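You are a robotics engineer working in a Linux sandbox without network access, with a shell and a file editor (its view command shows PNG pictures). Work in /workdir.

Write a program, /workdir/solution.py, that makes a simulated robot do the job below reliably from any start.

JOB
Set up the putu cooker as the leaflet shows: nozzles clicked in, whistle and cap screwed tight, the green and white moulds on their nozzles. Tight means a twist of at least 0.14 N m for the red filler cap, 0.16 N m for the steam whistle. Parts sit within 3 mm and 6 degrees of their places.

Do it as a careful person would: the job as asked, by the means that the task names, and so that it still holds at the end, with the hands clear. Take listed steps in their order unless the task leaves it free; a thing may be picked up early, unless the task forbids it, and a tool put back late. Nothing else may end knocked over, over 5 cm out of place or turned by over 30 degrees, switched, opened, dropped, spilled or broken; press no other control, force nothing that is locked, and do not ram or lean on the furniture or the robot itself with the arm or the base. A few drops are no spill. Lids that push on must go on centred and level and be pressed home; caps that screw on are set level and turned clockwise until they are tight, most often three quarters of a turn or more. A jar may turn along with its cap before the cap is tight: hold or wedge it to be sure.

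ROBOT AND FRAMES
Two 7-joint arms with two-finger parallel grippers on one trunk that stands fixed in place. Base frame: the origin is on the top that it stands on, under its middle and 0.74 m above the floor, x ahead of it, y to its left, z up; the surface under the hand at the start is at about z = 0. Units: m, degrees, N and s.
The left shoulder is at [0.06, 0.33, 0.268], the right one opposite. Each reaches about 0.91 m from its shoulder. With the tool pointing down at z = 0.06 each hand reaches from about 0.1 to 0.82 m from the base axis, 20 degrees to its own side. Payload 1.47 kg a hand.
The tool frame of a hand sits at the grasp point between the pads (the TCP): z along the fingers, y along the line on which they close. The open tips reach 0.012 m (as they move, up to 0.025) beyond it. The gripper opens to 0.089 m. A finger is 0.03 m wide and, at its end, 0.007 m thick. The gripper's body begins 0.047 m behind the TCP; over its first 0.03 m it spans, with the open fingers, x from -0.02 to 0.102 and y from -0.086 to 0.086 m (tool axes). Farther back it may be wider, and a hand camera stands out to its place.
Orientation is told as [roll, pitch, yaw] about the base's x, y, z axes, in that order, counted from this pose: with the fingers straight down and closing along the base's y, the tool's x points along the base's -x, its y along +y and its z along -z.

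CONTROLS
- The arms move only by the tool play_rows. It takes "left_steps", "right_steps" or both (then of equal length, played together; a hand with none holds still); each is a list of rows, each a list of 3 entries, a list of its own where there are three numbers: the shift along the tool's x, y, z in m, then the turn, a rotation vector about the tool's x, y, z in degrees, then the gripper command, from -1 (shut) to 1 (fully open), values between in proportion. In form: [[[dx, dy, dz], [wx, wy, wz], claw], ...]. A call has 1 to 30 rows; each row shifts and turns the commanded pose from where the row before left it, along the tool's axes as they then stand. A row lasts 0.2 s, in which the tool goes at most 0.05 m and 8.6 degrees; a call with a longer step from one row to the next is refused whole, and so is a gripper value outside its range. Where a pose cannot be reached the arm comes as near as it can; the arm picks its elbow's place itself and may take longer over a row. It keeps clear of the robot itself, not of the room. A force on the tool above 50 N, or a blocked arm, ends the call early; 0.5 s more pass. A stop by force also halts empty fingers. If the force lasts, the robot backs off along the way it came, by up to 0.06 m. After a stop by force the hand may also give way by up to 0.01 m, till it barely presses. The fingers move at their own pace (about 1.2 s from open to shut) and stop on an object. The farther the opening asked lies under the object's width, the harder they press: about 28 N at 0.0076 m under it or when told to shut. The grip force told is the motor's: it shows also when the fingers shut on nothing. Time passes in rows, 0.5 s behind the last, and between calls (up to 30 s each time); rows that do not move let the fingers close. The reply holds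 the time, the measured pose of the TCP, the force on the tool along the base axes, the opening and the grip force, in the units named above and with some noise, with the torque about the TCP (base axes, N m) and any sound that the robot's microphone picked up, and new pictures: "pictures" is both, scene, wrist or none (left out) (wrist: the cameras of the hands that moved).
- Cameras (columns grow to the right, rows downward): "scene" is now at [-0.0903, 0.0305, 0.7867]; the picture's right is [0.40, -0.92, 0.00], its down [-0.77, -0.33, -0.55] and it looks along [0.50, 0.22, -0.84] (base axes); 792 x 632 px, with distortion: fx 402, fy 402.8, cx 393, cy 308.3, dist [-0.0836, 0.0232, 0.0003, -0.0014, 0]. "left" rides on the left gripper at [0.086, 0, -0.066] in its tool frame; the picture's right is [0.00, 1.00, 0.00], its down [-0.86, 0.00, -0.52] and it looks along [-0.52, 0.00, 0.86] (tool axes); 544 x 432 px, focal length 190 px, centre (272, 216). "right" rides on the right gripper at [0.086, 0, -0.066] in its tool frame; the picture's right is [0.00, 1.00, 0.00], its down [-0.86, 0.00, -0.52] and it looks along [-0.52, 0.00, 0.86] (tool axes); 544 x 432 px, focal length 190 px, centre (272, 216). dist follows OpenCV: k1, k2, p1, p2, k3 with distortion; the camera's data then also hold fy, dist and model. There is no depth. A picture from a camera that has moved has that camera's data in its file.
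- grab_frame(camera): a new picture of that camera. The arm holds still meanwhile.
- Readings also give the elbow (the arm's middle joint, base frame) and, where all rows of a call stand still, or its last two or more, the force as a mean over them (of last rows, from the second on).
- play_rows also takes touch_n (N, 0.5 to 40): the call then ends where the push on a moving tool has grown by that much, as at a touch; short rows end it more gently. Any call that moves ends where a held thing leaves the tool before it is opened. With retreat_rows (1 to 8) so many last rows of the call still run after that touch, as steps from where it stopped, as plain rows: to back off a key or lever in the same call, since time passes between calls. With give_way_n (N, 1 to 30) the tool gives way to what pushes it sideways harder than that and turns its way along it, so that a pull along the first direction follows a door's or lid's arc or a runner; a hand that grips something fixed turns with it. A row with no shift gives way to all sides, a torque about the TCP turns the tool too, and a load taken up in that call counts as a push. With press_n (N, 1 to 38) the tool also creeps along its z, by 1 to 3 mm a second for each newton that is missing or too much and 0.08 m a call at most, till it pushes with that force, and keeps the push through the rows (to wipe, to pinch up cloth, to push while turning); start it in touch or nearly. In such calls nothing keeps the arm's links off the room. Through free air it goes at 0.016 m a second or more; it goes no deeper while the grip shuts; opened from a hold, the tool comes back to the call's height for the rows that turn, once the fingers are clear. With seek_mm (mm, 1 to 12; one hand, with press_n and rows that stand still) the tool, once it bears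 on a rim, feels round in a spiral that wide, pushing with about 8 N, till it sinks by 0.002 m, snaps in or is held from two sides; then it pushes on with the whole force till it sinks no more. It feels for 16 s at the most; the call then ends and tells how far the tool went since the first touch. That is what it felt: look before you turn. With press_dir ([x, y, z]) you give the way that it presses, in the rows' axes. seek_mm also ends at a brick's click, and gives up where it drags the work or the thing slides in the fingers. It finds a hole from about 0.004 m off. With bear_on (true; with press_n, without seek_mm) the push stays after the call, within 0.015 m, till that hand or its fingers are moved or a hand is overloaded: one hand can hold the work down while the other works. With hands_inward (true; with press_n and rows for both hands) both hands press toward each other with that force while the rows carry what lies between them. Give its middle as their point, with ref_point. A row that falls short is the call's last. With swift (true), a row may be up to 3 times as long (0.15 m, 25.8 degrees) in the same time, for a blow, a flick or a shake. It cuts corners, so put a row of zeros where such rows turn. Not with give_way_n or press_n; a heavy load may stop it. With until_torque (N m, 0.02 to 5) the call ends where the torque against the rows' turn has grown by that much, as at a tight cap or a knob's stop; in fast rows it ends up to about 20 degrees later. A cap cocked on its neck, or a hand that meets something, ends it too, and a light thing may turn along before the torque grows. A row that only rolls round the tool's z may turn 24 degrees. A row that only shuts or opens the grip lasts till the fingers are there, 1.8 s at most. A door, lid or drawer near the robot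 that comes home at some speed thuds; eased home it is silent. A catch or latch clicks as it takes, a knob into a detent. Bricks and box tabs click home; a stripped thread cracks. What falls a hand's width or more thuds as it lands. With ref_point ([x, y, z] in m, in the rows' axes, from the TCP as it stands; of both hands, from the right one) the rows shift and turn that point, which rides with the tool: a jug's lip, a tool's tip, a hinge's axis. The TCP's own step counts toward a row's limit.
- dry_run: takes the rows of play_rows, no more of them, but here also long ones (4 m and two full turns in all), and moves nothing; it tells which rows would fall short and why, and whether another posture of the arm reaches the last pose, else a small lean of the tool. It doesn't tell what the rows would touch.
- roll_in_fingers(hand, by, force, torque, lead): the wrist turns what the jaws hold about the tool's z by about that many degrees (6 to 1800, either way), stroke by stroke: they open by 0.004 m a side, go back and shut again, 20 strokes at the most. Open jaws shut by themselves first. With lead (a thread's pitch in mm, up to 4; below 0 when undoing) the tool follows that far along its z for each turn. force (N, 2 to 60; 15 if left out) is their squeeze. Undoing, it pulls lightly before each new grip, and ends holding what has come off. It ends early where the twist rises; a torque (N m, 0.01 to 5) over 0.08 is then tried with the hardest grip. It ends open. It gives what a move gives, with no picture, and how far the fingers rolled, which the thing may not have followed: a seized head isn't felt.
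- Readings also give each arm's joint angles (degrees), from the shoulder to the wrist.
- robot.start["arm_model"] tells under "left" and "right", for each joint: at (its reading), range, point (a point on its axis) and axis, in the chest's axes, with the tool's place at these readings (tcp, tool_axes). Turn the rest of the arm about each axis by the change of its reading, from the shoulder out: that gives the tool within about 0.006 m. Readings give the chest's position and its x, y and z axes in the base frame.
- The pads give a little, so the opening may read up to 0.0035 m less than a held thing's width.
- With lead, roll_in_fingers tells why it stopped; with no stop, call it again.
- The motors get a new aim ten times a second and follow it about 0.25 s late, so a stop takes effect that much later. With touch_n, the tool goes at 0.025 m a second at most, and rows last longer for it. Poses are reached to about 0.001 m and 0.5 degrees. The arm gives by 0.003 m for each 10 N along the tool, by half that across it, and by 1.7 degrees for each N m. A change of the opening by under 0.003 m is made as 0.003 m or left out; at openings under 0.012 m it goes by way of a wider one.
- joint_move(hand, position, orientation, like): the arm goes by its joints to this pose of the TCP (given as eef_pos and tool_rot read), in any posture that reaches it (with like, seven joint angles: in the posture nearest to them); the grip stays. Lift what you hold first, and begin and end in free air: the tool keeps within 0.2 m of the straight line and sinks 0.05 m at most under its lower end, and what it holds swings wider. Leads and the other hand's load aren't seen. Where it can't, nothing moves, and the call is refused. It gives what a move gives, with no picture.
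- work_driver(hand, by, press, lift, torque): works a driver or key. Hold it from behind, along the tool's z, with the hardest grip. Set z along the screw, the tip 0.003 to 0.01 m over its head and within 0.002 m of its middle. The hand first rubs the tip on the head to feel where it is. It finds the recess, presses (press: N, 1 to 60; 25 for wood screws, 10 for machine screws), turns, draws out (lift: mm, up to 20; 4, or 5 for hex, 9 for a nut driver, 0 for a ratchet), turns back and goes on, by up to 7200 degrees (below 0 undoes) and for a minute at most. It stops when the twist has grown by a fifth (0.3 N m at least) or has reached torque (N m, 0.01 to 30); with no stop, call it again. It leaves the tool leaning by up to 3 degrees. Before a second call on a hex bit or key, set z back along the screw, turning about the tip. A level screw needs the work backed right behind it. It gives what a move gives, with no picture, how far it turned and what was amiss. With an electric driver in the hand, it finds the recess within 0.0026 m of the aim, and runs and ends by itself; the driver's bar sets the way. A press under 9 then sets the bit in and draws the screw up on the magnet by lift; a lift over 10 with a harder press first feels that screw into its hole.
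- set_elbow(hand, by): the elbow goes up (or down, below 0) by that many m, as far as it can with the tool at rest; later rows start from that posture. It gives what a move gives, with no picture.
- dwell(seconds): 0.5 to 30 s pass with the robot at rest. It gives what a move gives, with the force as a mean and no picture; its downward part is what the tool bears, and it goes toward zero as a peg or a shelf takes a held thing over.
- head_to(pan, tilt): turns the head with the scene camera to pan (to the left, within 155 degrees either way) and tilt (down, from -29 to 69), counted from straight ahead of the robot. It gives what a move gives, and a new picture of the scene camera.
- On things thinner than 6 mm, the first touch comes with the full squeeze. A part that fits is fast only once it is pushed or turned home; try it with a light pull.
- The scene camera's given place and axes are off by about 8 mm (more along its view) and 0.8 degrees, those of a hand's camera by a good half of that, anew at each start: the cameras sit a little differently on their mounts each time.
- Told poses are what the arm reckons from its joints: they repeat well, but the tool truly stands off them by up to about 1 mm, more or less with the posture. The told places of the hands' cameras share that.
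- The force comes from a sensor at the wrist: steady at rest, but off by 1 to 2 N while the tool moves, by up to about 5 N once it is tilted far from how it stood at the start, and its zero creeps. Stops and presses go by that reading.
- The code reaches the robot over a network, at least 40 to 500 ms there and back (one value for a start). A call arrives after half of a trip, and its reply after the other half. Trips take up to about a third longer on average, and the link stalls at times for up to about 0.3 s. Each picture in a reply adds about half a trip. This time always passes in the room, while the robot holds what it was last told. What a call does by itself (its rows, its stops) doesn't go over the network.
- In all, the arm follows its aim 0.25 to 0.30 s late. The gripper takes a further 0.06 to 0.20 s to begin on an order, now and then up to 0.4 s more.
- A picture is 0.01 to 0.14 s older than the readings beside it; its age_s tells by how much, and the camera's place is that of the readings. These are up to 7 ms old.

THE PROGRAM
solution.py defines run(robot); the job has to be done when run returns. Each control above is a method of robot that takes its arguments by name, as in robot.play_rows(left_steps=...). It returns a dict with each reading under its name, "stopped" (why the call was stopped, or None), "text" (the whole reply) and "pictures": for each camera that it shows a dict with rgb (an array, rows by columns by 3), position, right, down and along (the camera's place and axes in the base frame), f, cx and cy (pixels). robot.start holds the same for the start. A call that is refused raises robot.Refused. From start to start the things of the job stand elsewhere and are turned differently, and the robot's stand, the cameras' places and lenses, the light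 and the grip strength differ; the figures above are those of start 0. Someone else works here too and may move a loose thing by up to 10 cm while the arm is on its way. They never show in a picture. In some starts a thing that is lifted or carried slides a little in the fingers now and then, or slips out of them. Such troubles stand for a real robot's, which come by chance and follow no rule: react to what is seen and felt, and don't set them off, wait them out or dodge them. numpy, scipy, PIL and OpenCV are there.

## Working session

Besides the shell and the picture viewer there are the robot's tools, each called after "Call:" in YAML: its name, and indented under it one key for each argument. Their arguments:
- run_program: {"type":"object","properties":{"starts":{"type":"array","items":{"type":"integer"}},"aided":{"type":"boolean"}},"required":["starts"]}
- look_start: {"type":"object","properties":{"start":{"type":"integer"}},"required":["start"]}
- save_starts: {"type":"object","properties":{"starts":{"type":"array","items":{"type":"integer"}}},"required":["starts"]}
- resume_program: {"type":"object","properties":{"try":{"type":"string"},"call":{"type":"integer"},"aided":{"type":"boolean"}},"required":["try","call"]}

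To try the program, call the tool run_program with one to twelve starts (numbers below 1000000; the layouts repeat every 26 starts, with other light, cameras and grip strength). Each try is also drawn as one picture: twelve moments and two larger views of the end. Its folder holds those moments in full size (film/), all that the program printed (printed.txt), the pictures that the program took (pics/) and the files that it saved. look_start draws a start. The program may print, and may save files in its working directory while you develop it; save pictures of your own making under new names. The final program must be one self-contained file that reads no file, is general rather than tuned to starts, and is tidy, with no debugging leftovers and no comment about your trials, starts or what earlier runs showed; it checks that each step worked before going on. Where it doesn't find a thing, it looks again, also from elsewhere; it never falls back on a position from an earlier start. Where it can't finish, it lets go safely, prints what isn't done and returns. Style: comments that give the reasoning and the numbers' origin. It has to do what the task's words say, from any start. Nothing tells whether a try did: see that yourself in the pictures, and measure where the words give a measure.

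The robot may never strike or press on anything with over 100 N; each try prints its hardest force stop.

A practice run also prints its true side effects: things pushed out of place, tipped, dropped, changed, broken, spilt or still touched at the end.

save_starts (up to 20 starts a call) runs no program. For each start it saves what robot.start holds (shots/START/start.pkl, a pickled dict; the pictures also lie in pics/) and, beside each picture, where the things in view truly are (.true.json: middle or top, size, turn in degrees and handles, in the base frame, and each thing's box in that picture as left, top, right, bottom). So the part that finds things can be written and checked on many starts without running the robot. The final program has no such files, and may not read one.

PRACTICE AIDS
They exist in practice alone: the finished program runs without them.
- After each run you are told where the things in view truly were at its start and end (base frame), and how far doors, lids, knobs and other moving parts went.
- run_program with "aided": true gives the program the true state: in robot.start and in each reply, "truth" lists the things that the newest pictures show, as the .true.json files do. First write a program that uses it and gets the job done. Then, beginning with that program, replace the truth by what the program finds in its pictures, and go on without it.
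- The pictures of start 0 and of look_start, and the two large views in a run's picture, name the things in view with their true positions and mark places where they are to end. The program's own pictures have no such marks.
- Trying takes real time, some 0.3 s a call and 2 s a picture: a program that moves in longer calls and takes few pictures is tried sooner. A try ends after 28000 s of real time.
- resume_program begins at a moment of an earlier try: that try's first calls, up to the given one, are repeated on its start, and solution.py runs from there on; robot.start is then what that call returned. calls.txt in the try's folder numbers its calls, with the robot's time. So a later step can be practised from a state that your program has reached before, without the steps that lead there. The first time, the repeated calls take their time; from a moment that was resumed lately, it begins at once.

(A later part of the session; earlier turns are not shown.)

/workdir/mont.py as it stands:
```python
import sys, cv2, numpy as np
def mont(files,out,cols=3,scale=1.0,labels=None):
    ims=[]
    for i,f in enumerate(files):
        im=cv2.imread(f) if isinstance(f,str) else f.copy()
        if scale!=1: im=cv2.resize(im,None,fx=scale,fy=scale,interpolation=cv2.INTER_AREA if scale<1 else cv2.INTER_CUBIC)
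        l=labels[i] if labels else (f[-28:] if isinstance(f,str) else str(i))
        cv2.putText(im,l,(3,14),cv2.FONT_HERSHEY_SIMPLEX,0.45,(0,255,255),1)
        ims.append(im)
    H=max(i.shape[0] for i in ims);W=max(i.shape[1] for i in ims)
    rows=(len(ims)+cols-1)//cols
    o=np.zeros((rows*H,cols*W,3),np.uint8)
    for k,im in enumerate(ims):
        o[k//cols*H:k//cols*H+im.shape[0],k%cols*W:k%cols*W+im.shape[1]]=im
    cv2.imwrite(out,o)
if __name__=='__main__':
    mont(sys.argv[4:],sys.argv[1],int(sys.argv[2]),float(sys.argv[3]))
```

View /workdir/v/a.png

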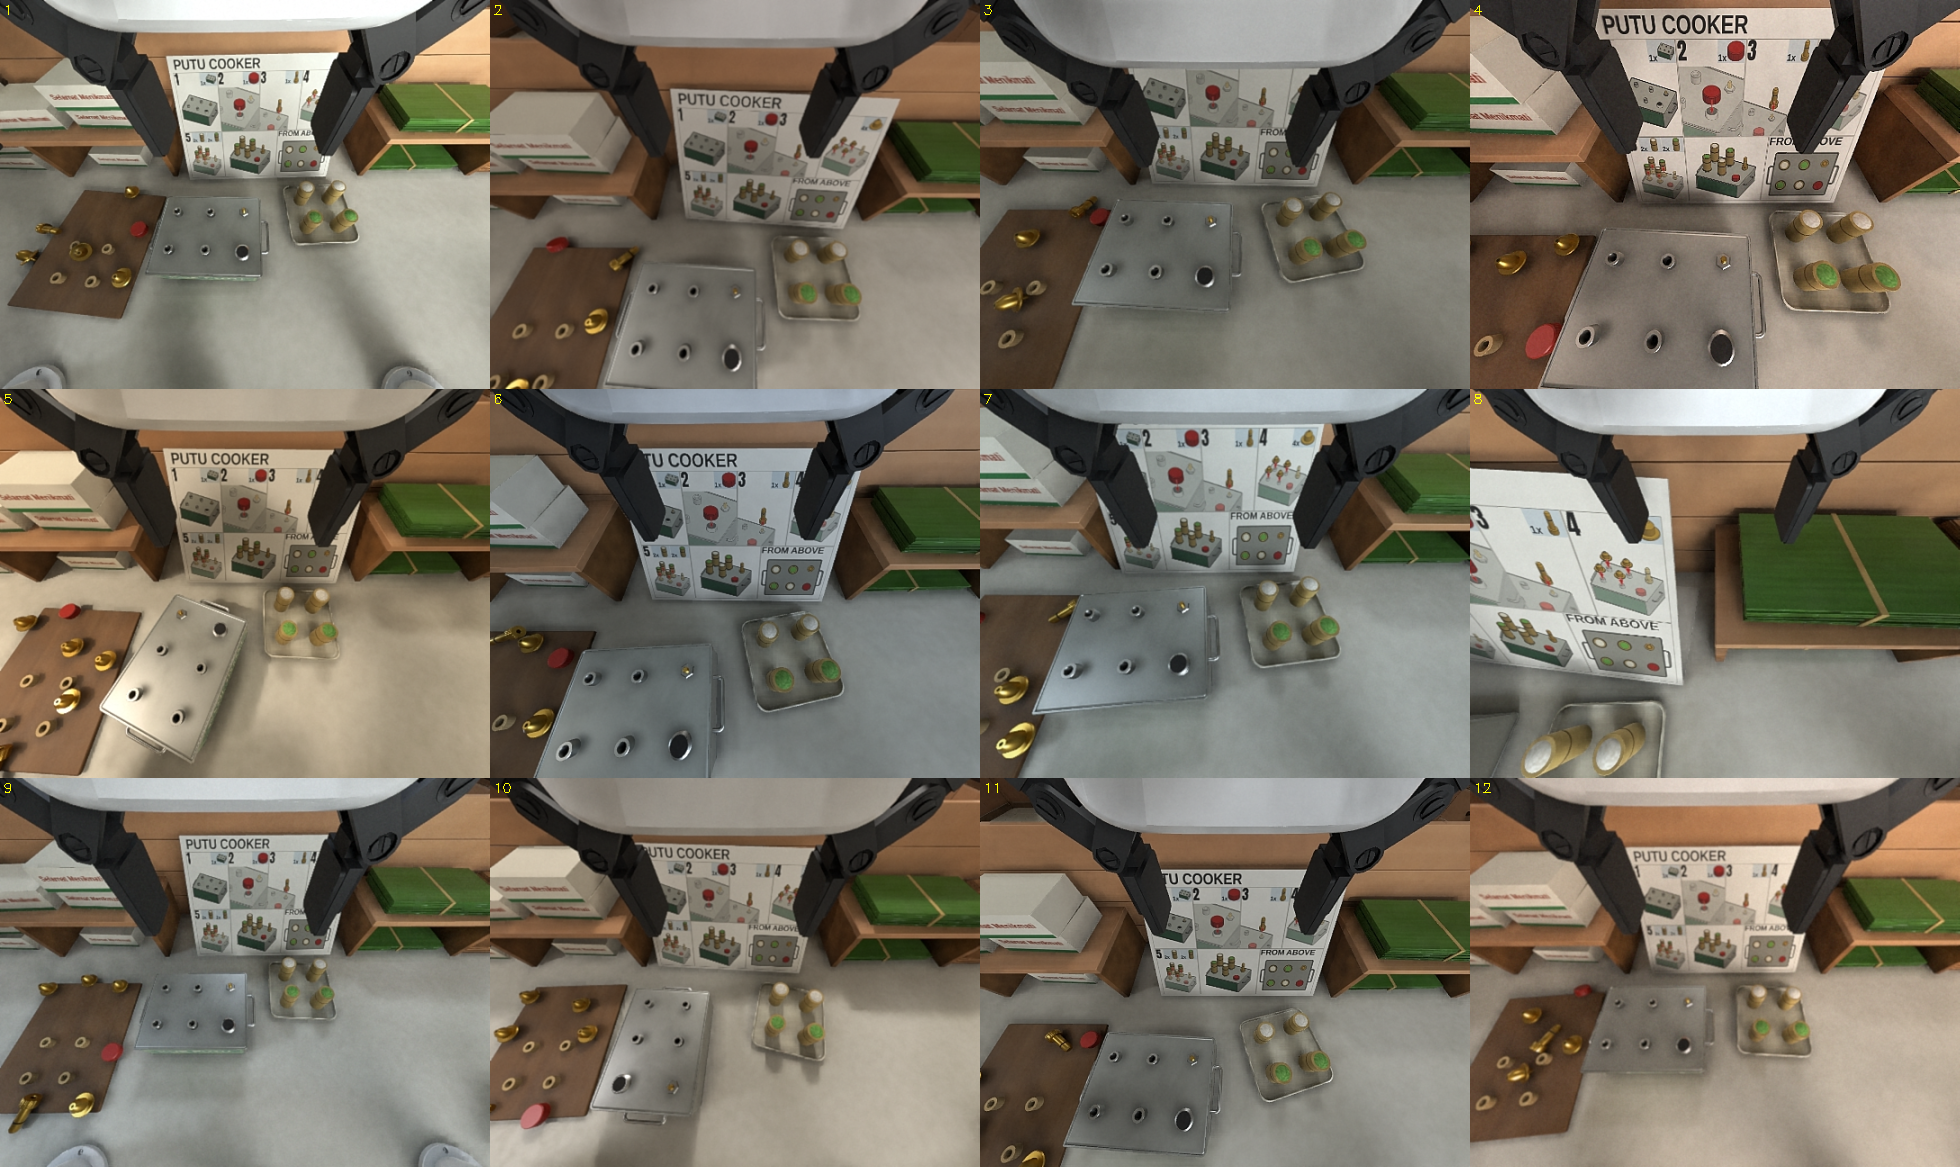

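```bash
cd /workdir; cat > lib0.py <<'E'
import numpy as np, cv2, math, json, pickle
from scipy.spatial.transform import Rotation as Rot
R0=np.diag([-1.,1.,-1.])
def rpy2R(r): return Rot.from_euler('xyz',r,degrees=True).as_matrix()@R0
def R2rpy(R): return Rot.from_matrix(R@R0.T).as_euler('xyz',degrees=True)
class Arm:
    def __init__(s,robot,hand):
        s.r=robot;s.h=hand;s.take(robot.start);s.g=s.w/0.0445-1
    def take(s,d):
        s.d=d;s.p=np.array(d[s.h+'_eef_pos']);s.R=rpy2R(d[s.h+'_tool_rot']);s.w=d[s.h+'_gripper_width'];s.F=np.array(d[s.h+'_ft_force']);s.q=np.array(d[s.h+'_joint angles'])
    def play(s,rows,**k):
        d=s.r.play_rows(**{s.h+'_steps':rows},**k);s.take(d);s.g=rows[-1][2];return d
    def rows(s,p,R,g=None,v=0.04,w=8.):
        g=s.g if g is None else g
        g=float(np.clip(g,-1,1))
        p=np.array(p,float);rv=Rot.from_matrix(s.R.T@R).as_rotvec()
        n=max(1,int(math.ceil(max(np.linalg.norm(p-s.p)/v,np.degrees(np.linalg.norm(rv))/w))))
        out=[];C=s.R.copy()
        for i in range(n):
            out.append([(C.T@(p-s.p)/n).tolist(),np.degrees(rv/n).tolist(),g]);C=C@Rot.from_rotvec(rv/n).as_matrix()
        return out
    def go(s,p,R=None,g=None,v=0.04,w=8.,**k):
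        R=s.R if R is None else R
        rows=s.rows(p,R,g,v,w)
        while rows:
            d=s.play(rows[:30],**k);rows=rows[30:]
            if d['stopped']: print('stopped',d['stopped']);break
        return d
    def pic(s):
        return s.r.grab_frame(camera=s.h)['pictures'][s.h]
E
cat lib0.py > solution.py; cat >> solution.py <<'E'
def run(robot):
    L=Arm(robot,'left');Rr=Arm(robot,'right')
    print(robot.start.keys())
    d=Rr.go([0.50,0.0,0.25],rpy2R([0,-25,0]));print(d['text']);Rr.pic()
    d=Rr.go([0.53,-0.10,0.17],rpy2R([0,-25,0]));print(d['text']);Rr.pic()
    d=Rr.go([0.53,-0.0,0.25],rpy2R([0,-25,0]));Rr.pic()
    d=Rr.go([0.40,0.15,0.2],rpy2R([0,0,0]));Rr.pic()
    d=Rr.go([0.38,0.15,0.14],rpy2R([0,0,0]));Rr.pic()
    d=Rr.go([0.34,0.22,0.125],rpy2R([0,0,0]));Rr.pic()
    d=Rr.go([0.42,0.22,0.125],rpy2R([0,0,0]));Rr.pic()
    d=Rr.go([0.34,0.10,0.125],rpy2R([0,0,0]));Rr.pic()
    d=Rr.go([0.38,-0.1,0.125],rpy2R([0,0,0]));Rr.pic()
    d=Rr.go([0.30,-0.2,0.3],rpy2R([0,0,0]))
    robot.grab_frame(camera='scene')
    d=L.go([0.33,0.47,0.2],rpy2R([0,0,0]));L.pic()
    d=L.go([0.305,0.46,0.07],rpy2R([0,0,0]));L.pic()
    d=L.go([0.32,0.544,0.07],rpy2R([0,0,0]));L.pic()
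    d=L.go([0.21,0.53,0.07],rpy2R([0,0,0]));L.pic();print(d['text'])
    d=L.go([0.21,0.53,0.07],rpy2R([0,0,60]));L.pic();print(d['text'])
    d=L.go([0.38,0.36,0.07],rpy2R([0,0,0]));L.pic();print(d['text'])
    d=L.go([0.34,0.36,0.07],rpy2R([0,-20,0]));L.pic();print(d['text'])
E
```

```text
(no output)
```

Call:
run_program:
  starts: [0]
  aided: true

```text
start 0: the program ran to its end; ended at 30 s after 34 calls; force stops 0; side effects: none; picture: runs/003_start0/film.png
truly, at the start (base frame, m): putu boiler middle [0.381, 0.149, 0.052], turned 88.0 degrees; bamboo mould of green dough middle [0.38, -0.069, 0.042], turned -86.0 degrees; bamboo mould of white dough middle [0.46, -0.064, 0.042], turned -86.0 degrees; bamboo mould of white dough middle [0.465, -0.143, 0.042], turned -86.0 degrees; bamboo mould of green dough middle [0.386, -0.149, 0.042], turned -86.0 degrees; steam nozzle middle [0.405, 0.365, 0.029], turned 83.0 degrees; steam nozzle middle [0.473, 0.493, 0.029], turned 93.0 degrees; steam nozzle middle [0.212, 0.463, 0.029], turned 90.0 degrees; steam nozzle middle [0.32, 0.544, 0.029], turned 48.0 degrees; red filler cap middle [0.305, 0.46, 0.019], turned -83.0 degrees; steam whistle middle [0.195, 0.531, 0.021], turned 69.0 degrees; packed snack box middle [0.651, 0.4, 0.229], turned -90.0 degrees; nozzle board middle [0.329, 0.47, 0.012], turned -95.0 degrees; packed snack box middle [0.655, 0.596, 0.174], turned -87.0 degrees; packed snack box middle [0.661, 0.398, 0.174], turned -92.0 degrees; mould tray middle [0.423, -0.106, 0.007], turned -86.0 degrees
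truly, at the end (base frame, m): putu boiler middle [0.381, 0.149, 0.052], turned 88.0 degrees; bamboo mould of green dough middle [0.38, -0.069, 0.042], turned -86.0 degrees; bamboo mould of white dough middle [0.46, -0.064, 0.042], turned -86.0 degrees; bamboo mould of white dough middle [0.465, -0.143, 0.042], turned -86.0 degrees; bamboo mould of green dough middle [0.386, -0.149, 0.042], turned -86.0 degrees; steam nozzle middle [0.405, 0.365, 0.029], turned 83.0 degrees; steam nozzle middle [0.473, 0.493, 0.029], turned 93.0 degrees; steam nozzle middle [0.32, 0.544, 0.029], turned 48.0 degrees; red filler cap middle [0.395, 0.478, 0.019], turned -86.0 degrees; nozzle board middle [0.329, 0.47, 0.012], turned -95.0 degrees; packed snack box middle [0.66, 0.454, 0.028], turned -92.0 degrees; mould tray middle [0.423, -0.106, 0.007], turned -86.0 degrees; packed snack box middle [0.661, 0.398, 0.174], turned -92.0 degrees; packed snack box middle [0.651, 0.4, 0.229], turned -90.0 degrees; packed snack box middle [0.655, 0.596, 0.174], turned -87.0 degrees; leaflet middle [0.653, -0.074, 0.133], turned -90.0 degrees

left_ft_force: [0.2, -0.2, 0.0]
left_wrist_torque: [0.04, 0.03, 0.0]
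left_gripper_width: 0.0888
left_gripper_force: 0.0
left_joint angles: [-69.9, -28.2, 21.2, 171.5, 17.0, 36.2, 175.1]
left_elbow: [0.0451, 0.234, 0.5488]
right_eef_pos: [0.3001, -0.1988, 0.2992]
right_tool_rot: [-0.3, -0.2, 0.1]
right_ft_force: [-0.5, 0.0, -0.1]
right_wrist_torque: [0.01, -0.07, -0.01]
right_gripper_width: 0.0888
right_gripper_force: 0.1
right_joint angles: [33.6, -41.1, -3.4, 140.1, -2.6, 81.0, -148.6]
right_elbow: [-0.0661, -0.4171, 0.523]
left joints allow a turn about the tool's z of: [360.0, -20.0]
chest position: [0.0, -0.0001, 0.268]
chest axes: [[1.0, 0.0, 0.0], [0.0, 1.0, 0.0], [0.0, 0.0, 1.0]]
head pan, tilt: [23.6, 56.7]
time_s: 28.2
left_eef_pos: [0.3803, 0.3597, 0.0702]
left_tool_rot: [0.3, 0.1, -0.2]
left_ft_force: [0.0, 0.0, 0.1]
left_wrist_torque: [-0.01, -0.01, 0.0]
left_gripper_width: 0.0888
left_gripper_force: 0.1
left_joint angles: [-53.0, -15.9, 51.3, 157.6, 21.7, 34.5, 158.9]
left_elbow: [0.064, 0.2659, 0.559]
right_eef_pos: [0.3001, -0.1989, 0.2992]
right_tool_rot: [-0.3, -0.1, 0.1]
right_ft_force: [-0.5, -0.2, -0.1]
right_wrist_torque: [0.04, -0.08, -0.01]
right_gripper_width: 0.0888
right_gripper_force: 0.1
right_joint angles: [33.6, -41.1, -3.4, 140.1, -2.6, 81.0, -148.6]
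right_elbow: [-0.0661, -0.4171, 0.523]
left joints allow a turn about the tool's z of: [350.0, -50.0]
chest position: [0.0, -0.0001, 0.268]
chest axes: [[1.0, -0.0001, 0.0], [0.0001, 1.0, 0.0], [0.0, 0.0, 1.0]]
head pan, tilt: [23.6, 56.7]
time_s: 29.6
left_eef_pos: [0.3461, 0.3605, 0.0691]
left_tool_rot: [-0.1, -16.6, 0.0]
left_ft_force: [0.2, -0.2, 0.0]
left_wrist_torque: [0.03, 0.01, 0.01]
left_gripper_width: 0.0888
left_gripper_force: 0.0
left_joint angles: [-28.4, -27.2, 36.7, 175.0, 53.9, 17.2, 136.9]
left_elbow: [-0.0101, 0.2571, 0.5479]
left hand out of reach, approached as far as the arm can: row 3 (row 3: the arm would meet the robot's body; short by 0.007 m and 3.0 degrees)
right_eef_pos: [0.3, -0.1988, 0.2992]
right_tool_rot: [-0.3, -0.1, 0.1]
right_ft_force: [-0.5, 0.0, 0.1]
right_wrist_torque: [-0.01, -0.08, 0.0]
right_gripper_width: 0.0888
right_gripper_force: 0.1
right_joint angles: [33.7, -41.1, -3.4, 140.0, -2.6, 81.1, -148.6]
right_elbow: [-0.0661, -0.4171, 0.523]
left joints allow a turn about the tool's z of: [360.0, 0.0]
chest position: [0.0, -0.0001, 0.268]
chest axes: [[1.0, 0.0001, 0.0], [-0.0001, 1.0, 0.0], [0.0, 0.0, 1.0]]
head pan, tilt: [23.6, 56.7]
```

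```bash
cd /workdir; ls runs/003_start0 runs/003_start0/pics; head -70 runs/003_start0/printed.txt; cat runs/003_start0/calls.txt | cut -c1-200 | head; python3 - <<'E'
import cv2,glob
from mont import mont
f=sorted(glob.glob('runs/003_start0/pics/*right.png'))
ims=[cv2.rotate(cv2.imread(x),cv2.ROTATE_180) for x in f]
mont(ims[1:5] if '000' in f[0] else ims[:4],'v/a.png',2,1.7)
mont(ims[-6:],'v/b.png',3,1.2)
E
```

```text
runs/003_start0:
calls.txt
film
film.png
pics
printed.txt
solution.py

runs/003_start0/pics:
000_left.json
000_left.png
000_right.json
000_right.png
000_scene.json
000_scene.png
002_right.json
002_right.png
004_right.json
004_right.png
006_right.json
006_right.png
009_right.json
009_right.png
011_right.json
011_right.png
013_right.json
013_right.png
015_right.json
015_right.png
018_right.json
018_right.png
020_right.json
020_right.png
022_scene.json
022_scene.png
024_left.json
024_left.png
026_left.json
026_left.png
028_left.json
028_left.png
031_left.json
031_left.png
033_left.json
033_left.png
035_left.json
035_left.png
038_left.json
038_left.png
dict_keys(['stopped', 'text', 'time_s', 'left_eef_pos', 'left_tool_rot', 'left_ft_force', 'left_wrist_torque', 'left_gripper_width', 'left_gripper_force', 'left_joint angles', 'left_elbow', 'right_eef_pos', 'right_tool_rot', 'right_ft_force', 'right_wrist_torque', 'right_gripper_width', 'right_gripper_force', 'right_joint angles', 'right_elbow', 'chest position', 'chest axes', 'head pan, tilt', 'truth', 'pictures', 'arm_model'])
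time_s: 1.6
left_eef_pos: [0.3826, 0.5137, 0.297]
left_tool_rot: [0.1, 0.0, -0.1]
left_ft_force: [0.0, 0.1, 0.0]
left_wrist_torque: [-0.01, 0.0, 0.0]
left_gripper_width: 0.0888
left_gripper_force: 0.1
left_joint angles: [-34.4, -21.0, 4.0, 126.4, 1.4, 74.5, 148.9]
left_elbow: [0.016, 0.2952, 0.56]
right_eef_pos: [0.4995, 0.0, 0.2494]
right_tool_rot: [-0.1, -24.7, 0.0]
right_ft_force: [0.1, -0.2, -0.4]
right_wrist_torque: [0.04, 0.01, 0.0]
right_gripper_width: 0.0888
right_gripper_force: 0.0
right_joint angles: [41.5, 2.3, 0.3, 117.4, -23.8, 44.0, -123.3]
right_elbow: [0.108, -0.2871, 0.559]
right joints allow a turn about the tool's z of: [290.0, -50.0]
chest position: [0.0, -0.0001, 0.268]
chest axes: [[1.0, 0.0, 0.0], [0.0, 1.0, 0.0], [0.0, 0.0, 1.0]]
head pan, tilt: [23.6, 56.7]
time_s: 3.2
left_eef_pos: [0.3826, 0.5137, 0.297]
left_tool_rot: [0.1, 0.0, -0.1]
left_ft_force: [0.0, 0.1, 0.1]
left_wrist_torque: [-0.02, -0.01, 0.0]
left_gripper_width: 0.0888
left_gripper_force: 0.0
left_joint angles: [-34.4, -21.0, 4.0, 126.4, 1.4, 74.5, 148.9]
left_elbow: [0.016, 0.2952, 0.56]
right_eef_pos: [0.5305, -0.0998, 0.1709]
right_tool_rot: [0.1, -25.2, -0.1]
right_ft_force: [0.9, -0.1, -0.1]
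right_wrist_torque: [0.05, 0.13, 0.0]
right_gripper_width: 0.0888
right_gripper_force: 0.0
right_joint angles: [33.7, 2.6, -5.8, 131.9, -26.9, 25.4, -129.5]
right_elbow: [0.118, -0.2981, 0.558]
right joints allow a turn about the tool's z of: [300.0, -40.0]
chest position: [0.0, -0.0001, 0.268]
chest axes: [[1.0, 0.0, 0.0], [0.0, 1.0, 0.0], [0.0, 0.0, 1.0]]
head pan, tilt: [23.6, 56.7]
time_s: 23.3
left_eef_pos: [0.2101, 0.5296, 0.0708]
left_tool_rot: [0.0, -0.1, -0.1]
left_ft_force: [0.1, -0.1, 0.0]
left_wrist_torque: [0.02, 0.01, 0.0]
left_gripper_width: 0.0888
left_gripper_force: 0.1
left_joint angles: [-48.0, -27.3, -6.5, 172.0, -5.1, 35.2, 130.3]
left_elbow: [-0.0041, 0.2679, 0.552]
right_eef_pos: [0.3001, -0.1989, 0.2992]
right_tool_rot: [-0.3, -0.1, 0.1]
right_ft_force: [-0.4, -0.2, 0.0]
right_wrist_torque: [0.04, -0.06, 0.0]
right_gripper_width: 0.0888
right_gripper_force: 0.0
right_joint angles: [33.6, -41.1, -3.4, 140.1, -2.6, 81.1, -148.6]
right_elbow: [-0.0661, -0.4171, 0.523]
left joints allow a turn about the tool's z of: [350.0, -80.0]
chest position: [0.0, -0.0001, 0.268]
chest axes: [[1.0, 0.0001, 0.0], [-0.0001, 1.0, 0.0], [0.0, 0.0, 1.0]]
head pan, tilt: [23.6, 56.7]
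time_s: 25.8
left_eef_pos: [0.2104, 0.5299, 0.07]
left_tool_rot: [-0.1, 0.0, 59.9]
left_ft_force: [0.2, -0.2, 0.0]
left_wrist_torque: [0.04, 0.03, 0.0]
left_gripper_width: 0.0888
1 1.6 s play_rows
2 1.7 s grab_frame
3 3.2 s play_rows
4 3.3 s grab_frame
5 4.8 s play_rows
6 4.9 s grab_frame
7 6.9 s play_rows
8 7.0 s grab_frame
9 8.1 s play_rows
10 8.2 s grab_frame
```

View /workdir/v/a.png

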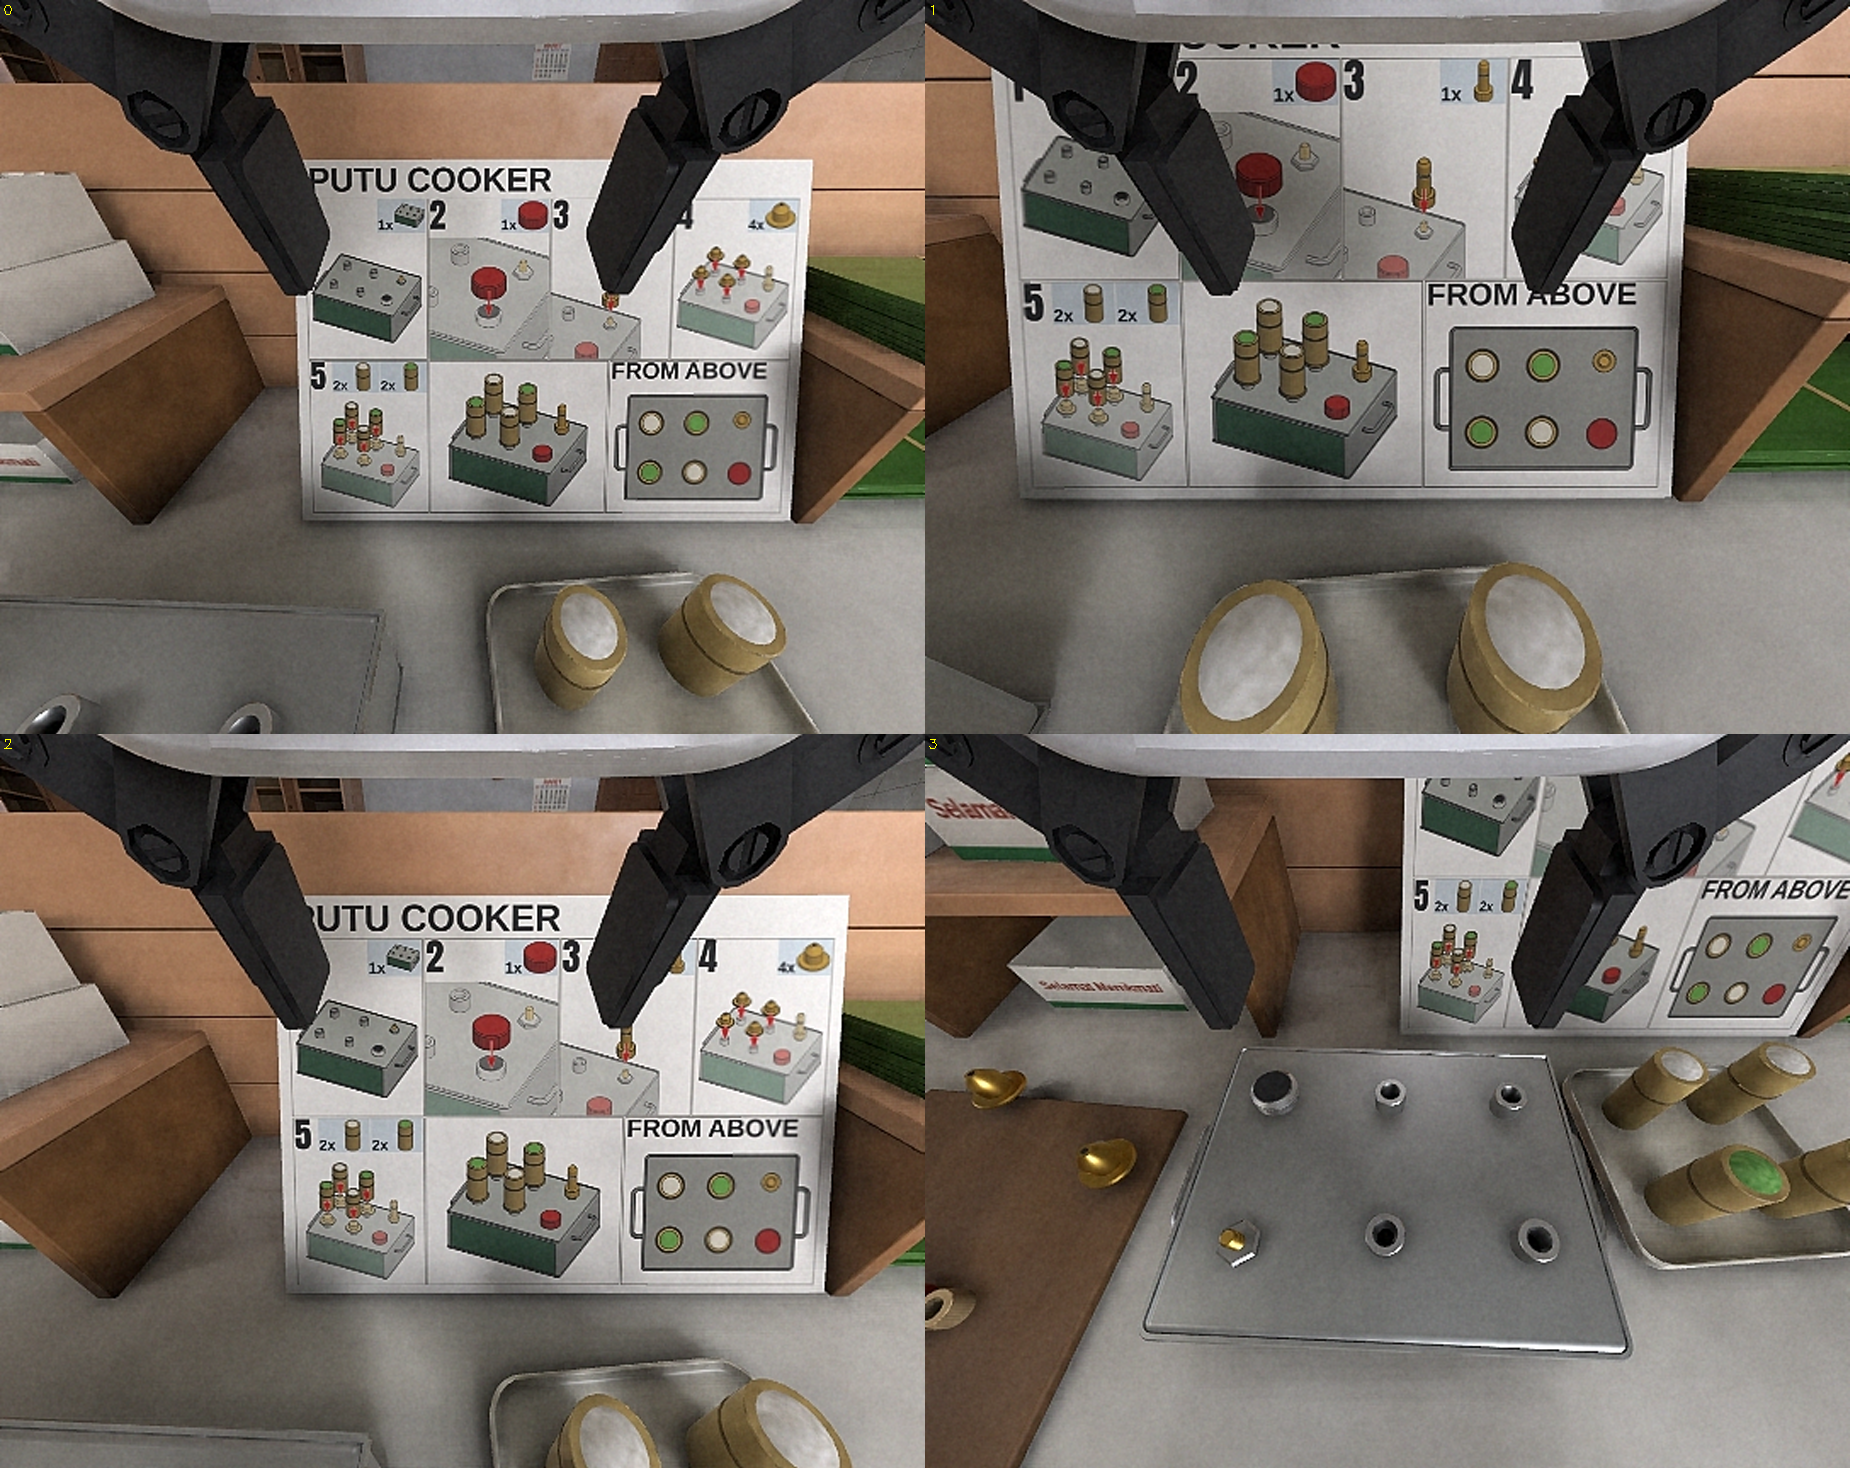

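```bash
cd /workdir; python3 - <<'E'
import cv2,glob
from mont import mont
f=sorted(glob.glob('runs/003_start0/pics/*left.png'))
ims=[cv2.rotate(cv2.imread(x),cv2.ROTATE_180) for x in f]
mont(ims[2:],'v/c.png',3,1.2)
E
```

```text
(no output)
```

View /workdir/v/b.png

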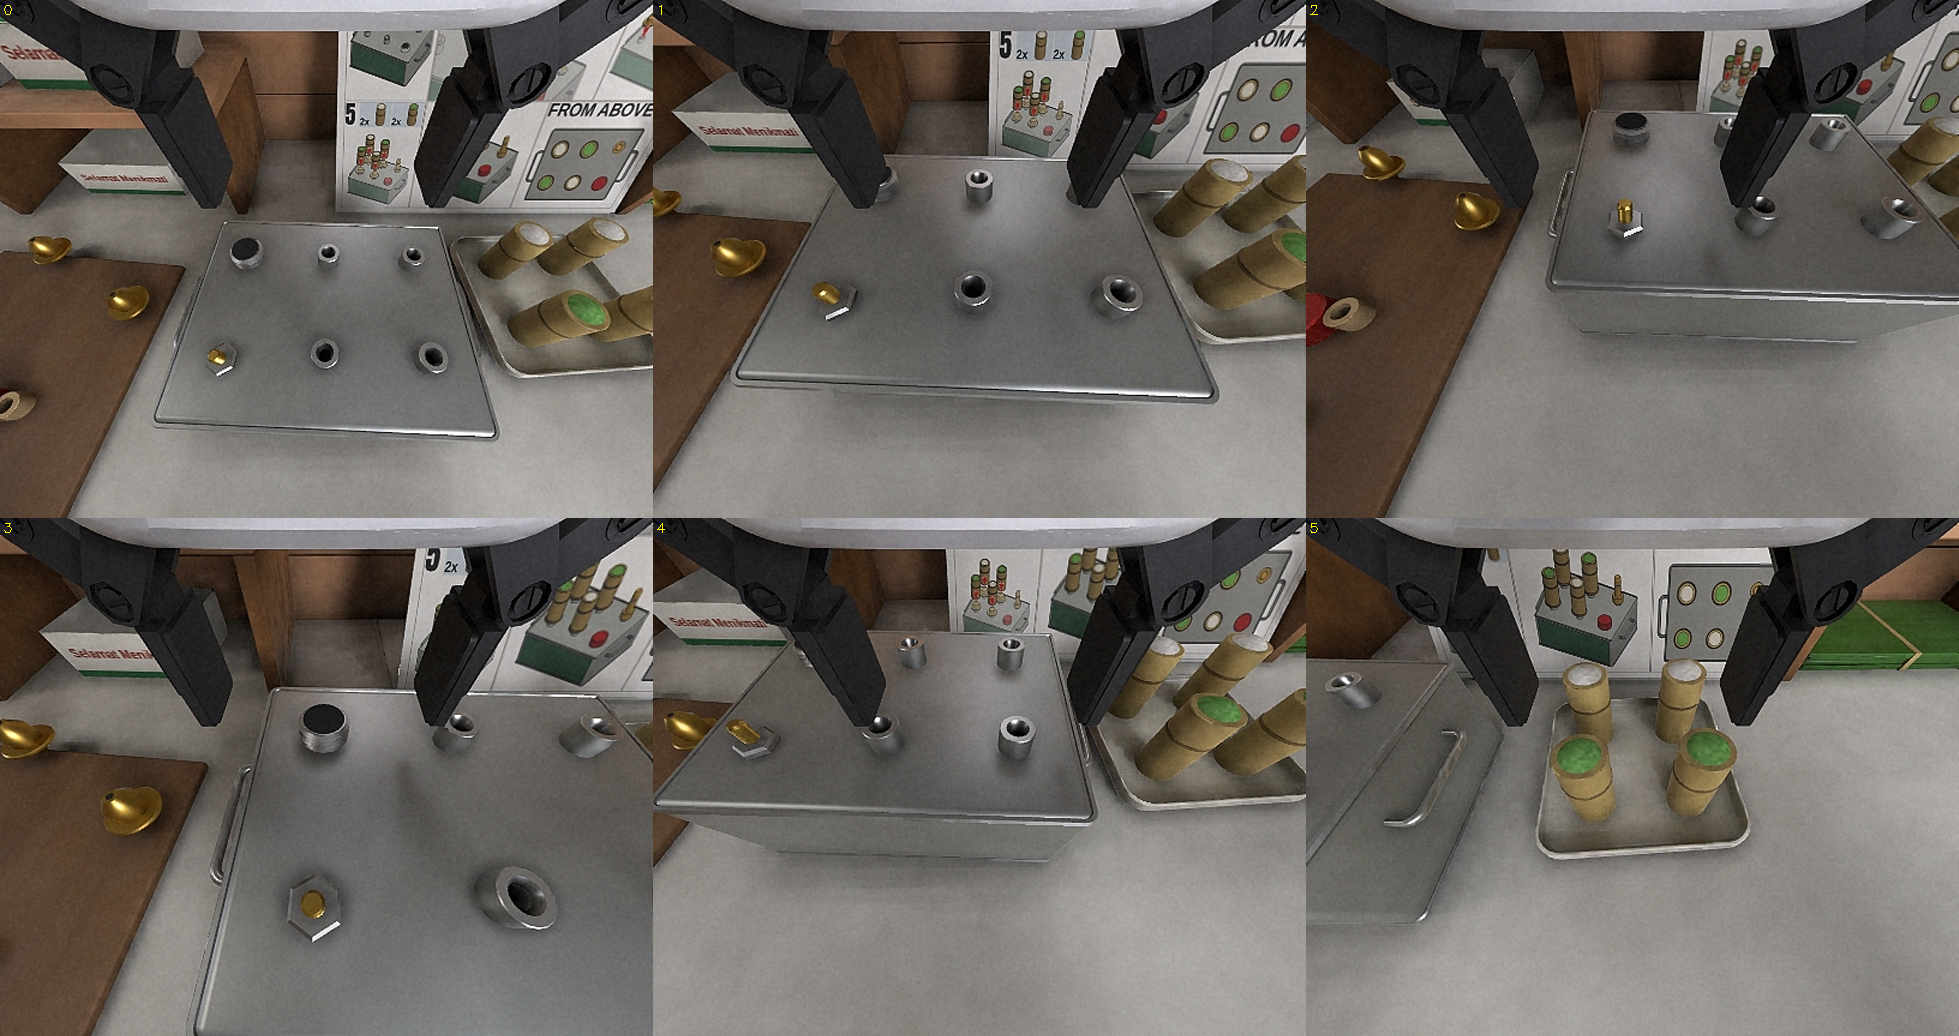

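View /workdir/v/c.png

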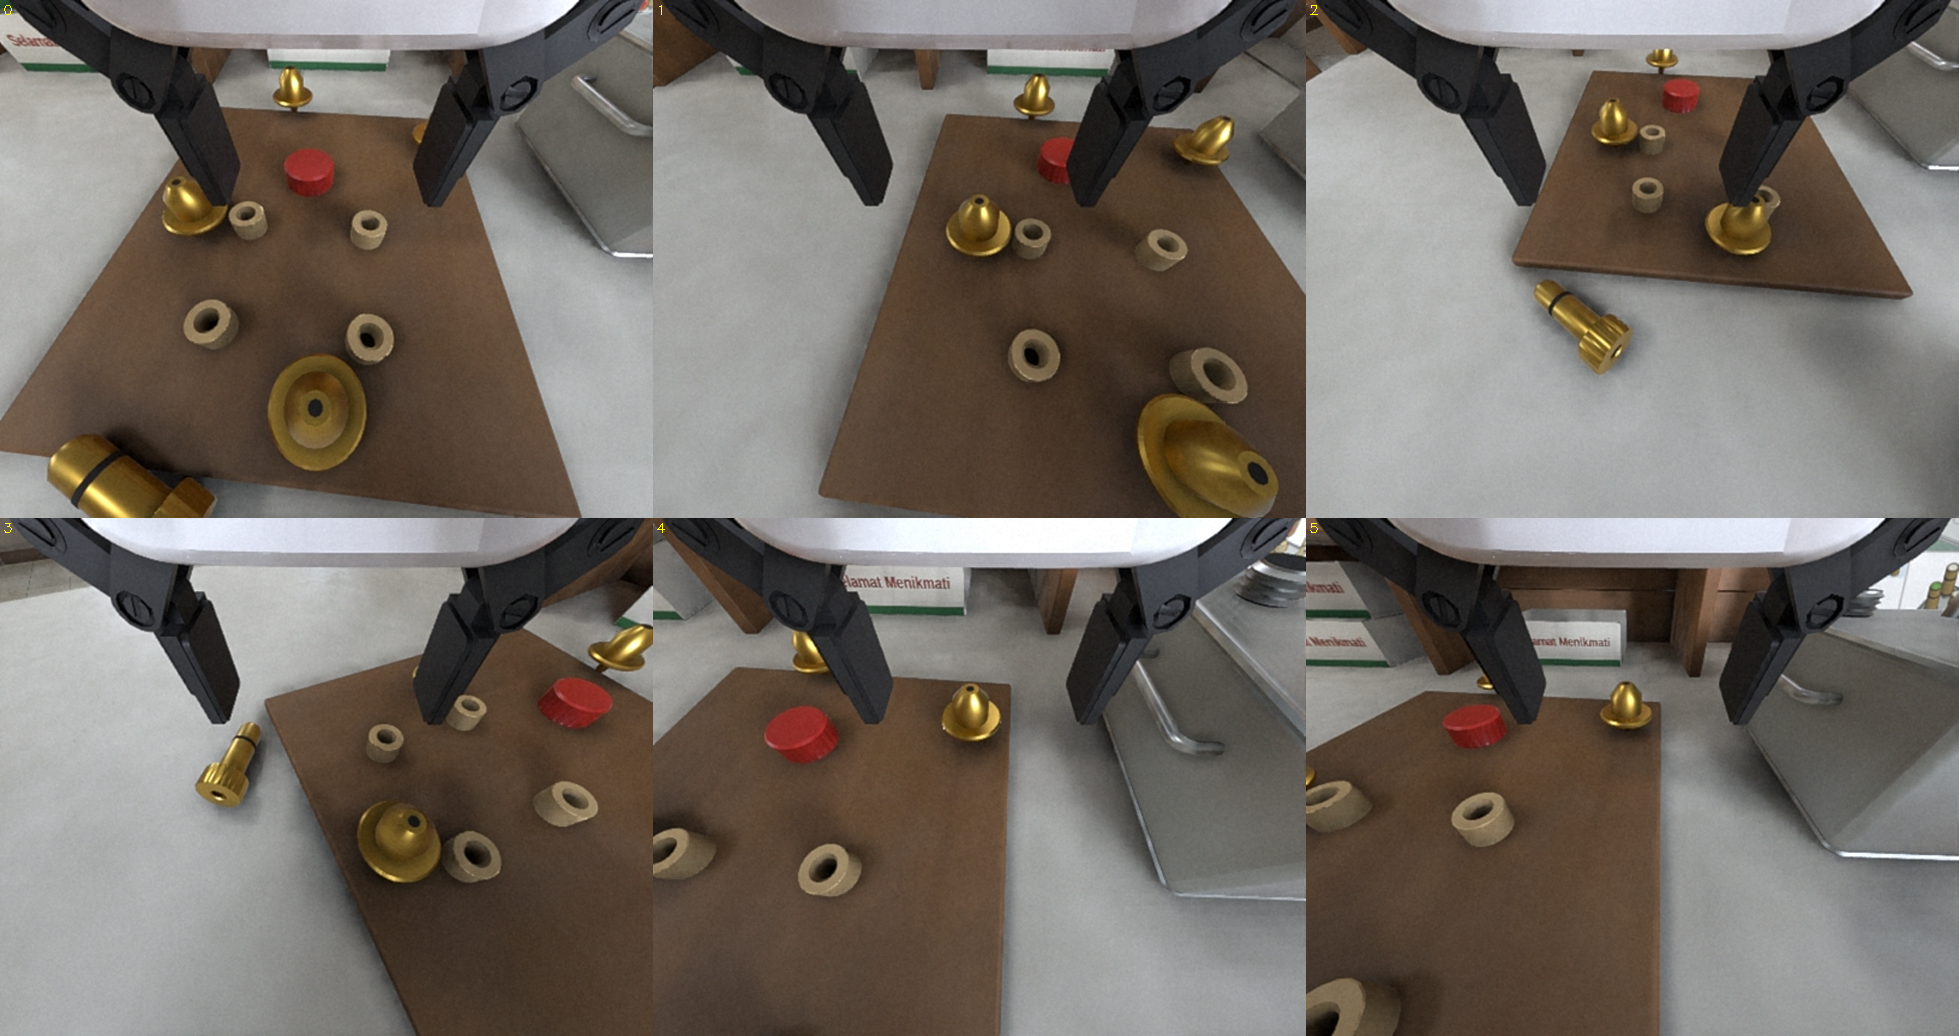

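```bash
cd /workdir; python3 - <<'E'
import cv2,glob
from mont import mont
def crop(f,x,y,r=45):
    im=cv2.rotate(cv2.imread('runs/003_start0/pics/'+f+'.png'),cv2.ROTATE_180)
    im=cv2.copyMakeBorder(im,100,100,100,100,cv2.BORDER_CONSTANT)
    x=int(x/1.2)+100;y=int(y/1.2)+100
    return cv2.resize(im[y-r:y+r,x-r:x+r],(400,400),interpolation=cv2.INTER_CUBIC)
ims=[crop('026_left',292,90,28),crop('038_left',1626-1306,707-518,30),crop('028_left',978-653,228,40),crop('026_left',318,410,60),crop('031_left',1585-1306,328,50),crop('033_left',228,765-518,45),crop('035_left',800-653,733-518,40),
crop('015_right',322,728-518,30),crop('015_right',315,907-518,40),crop('015_right',515,900-518,45),crop('013_right',1626-1306,218,25),crop('018_right',1016-653,738-518,25)]
mont(ims,'v/a.png',4)
E
```

```text
(no output)
```

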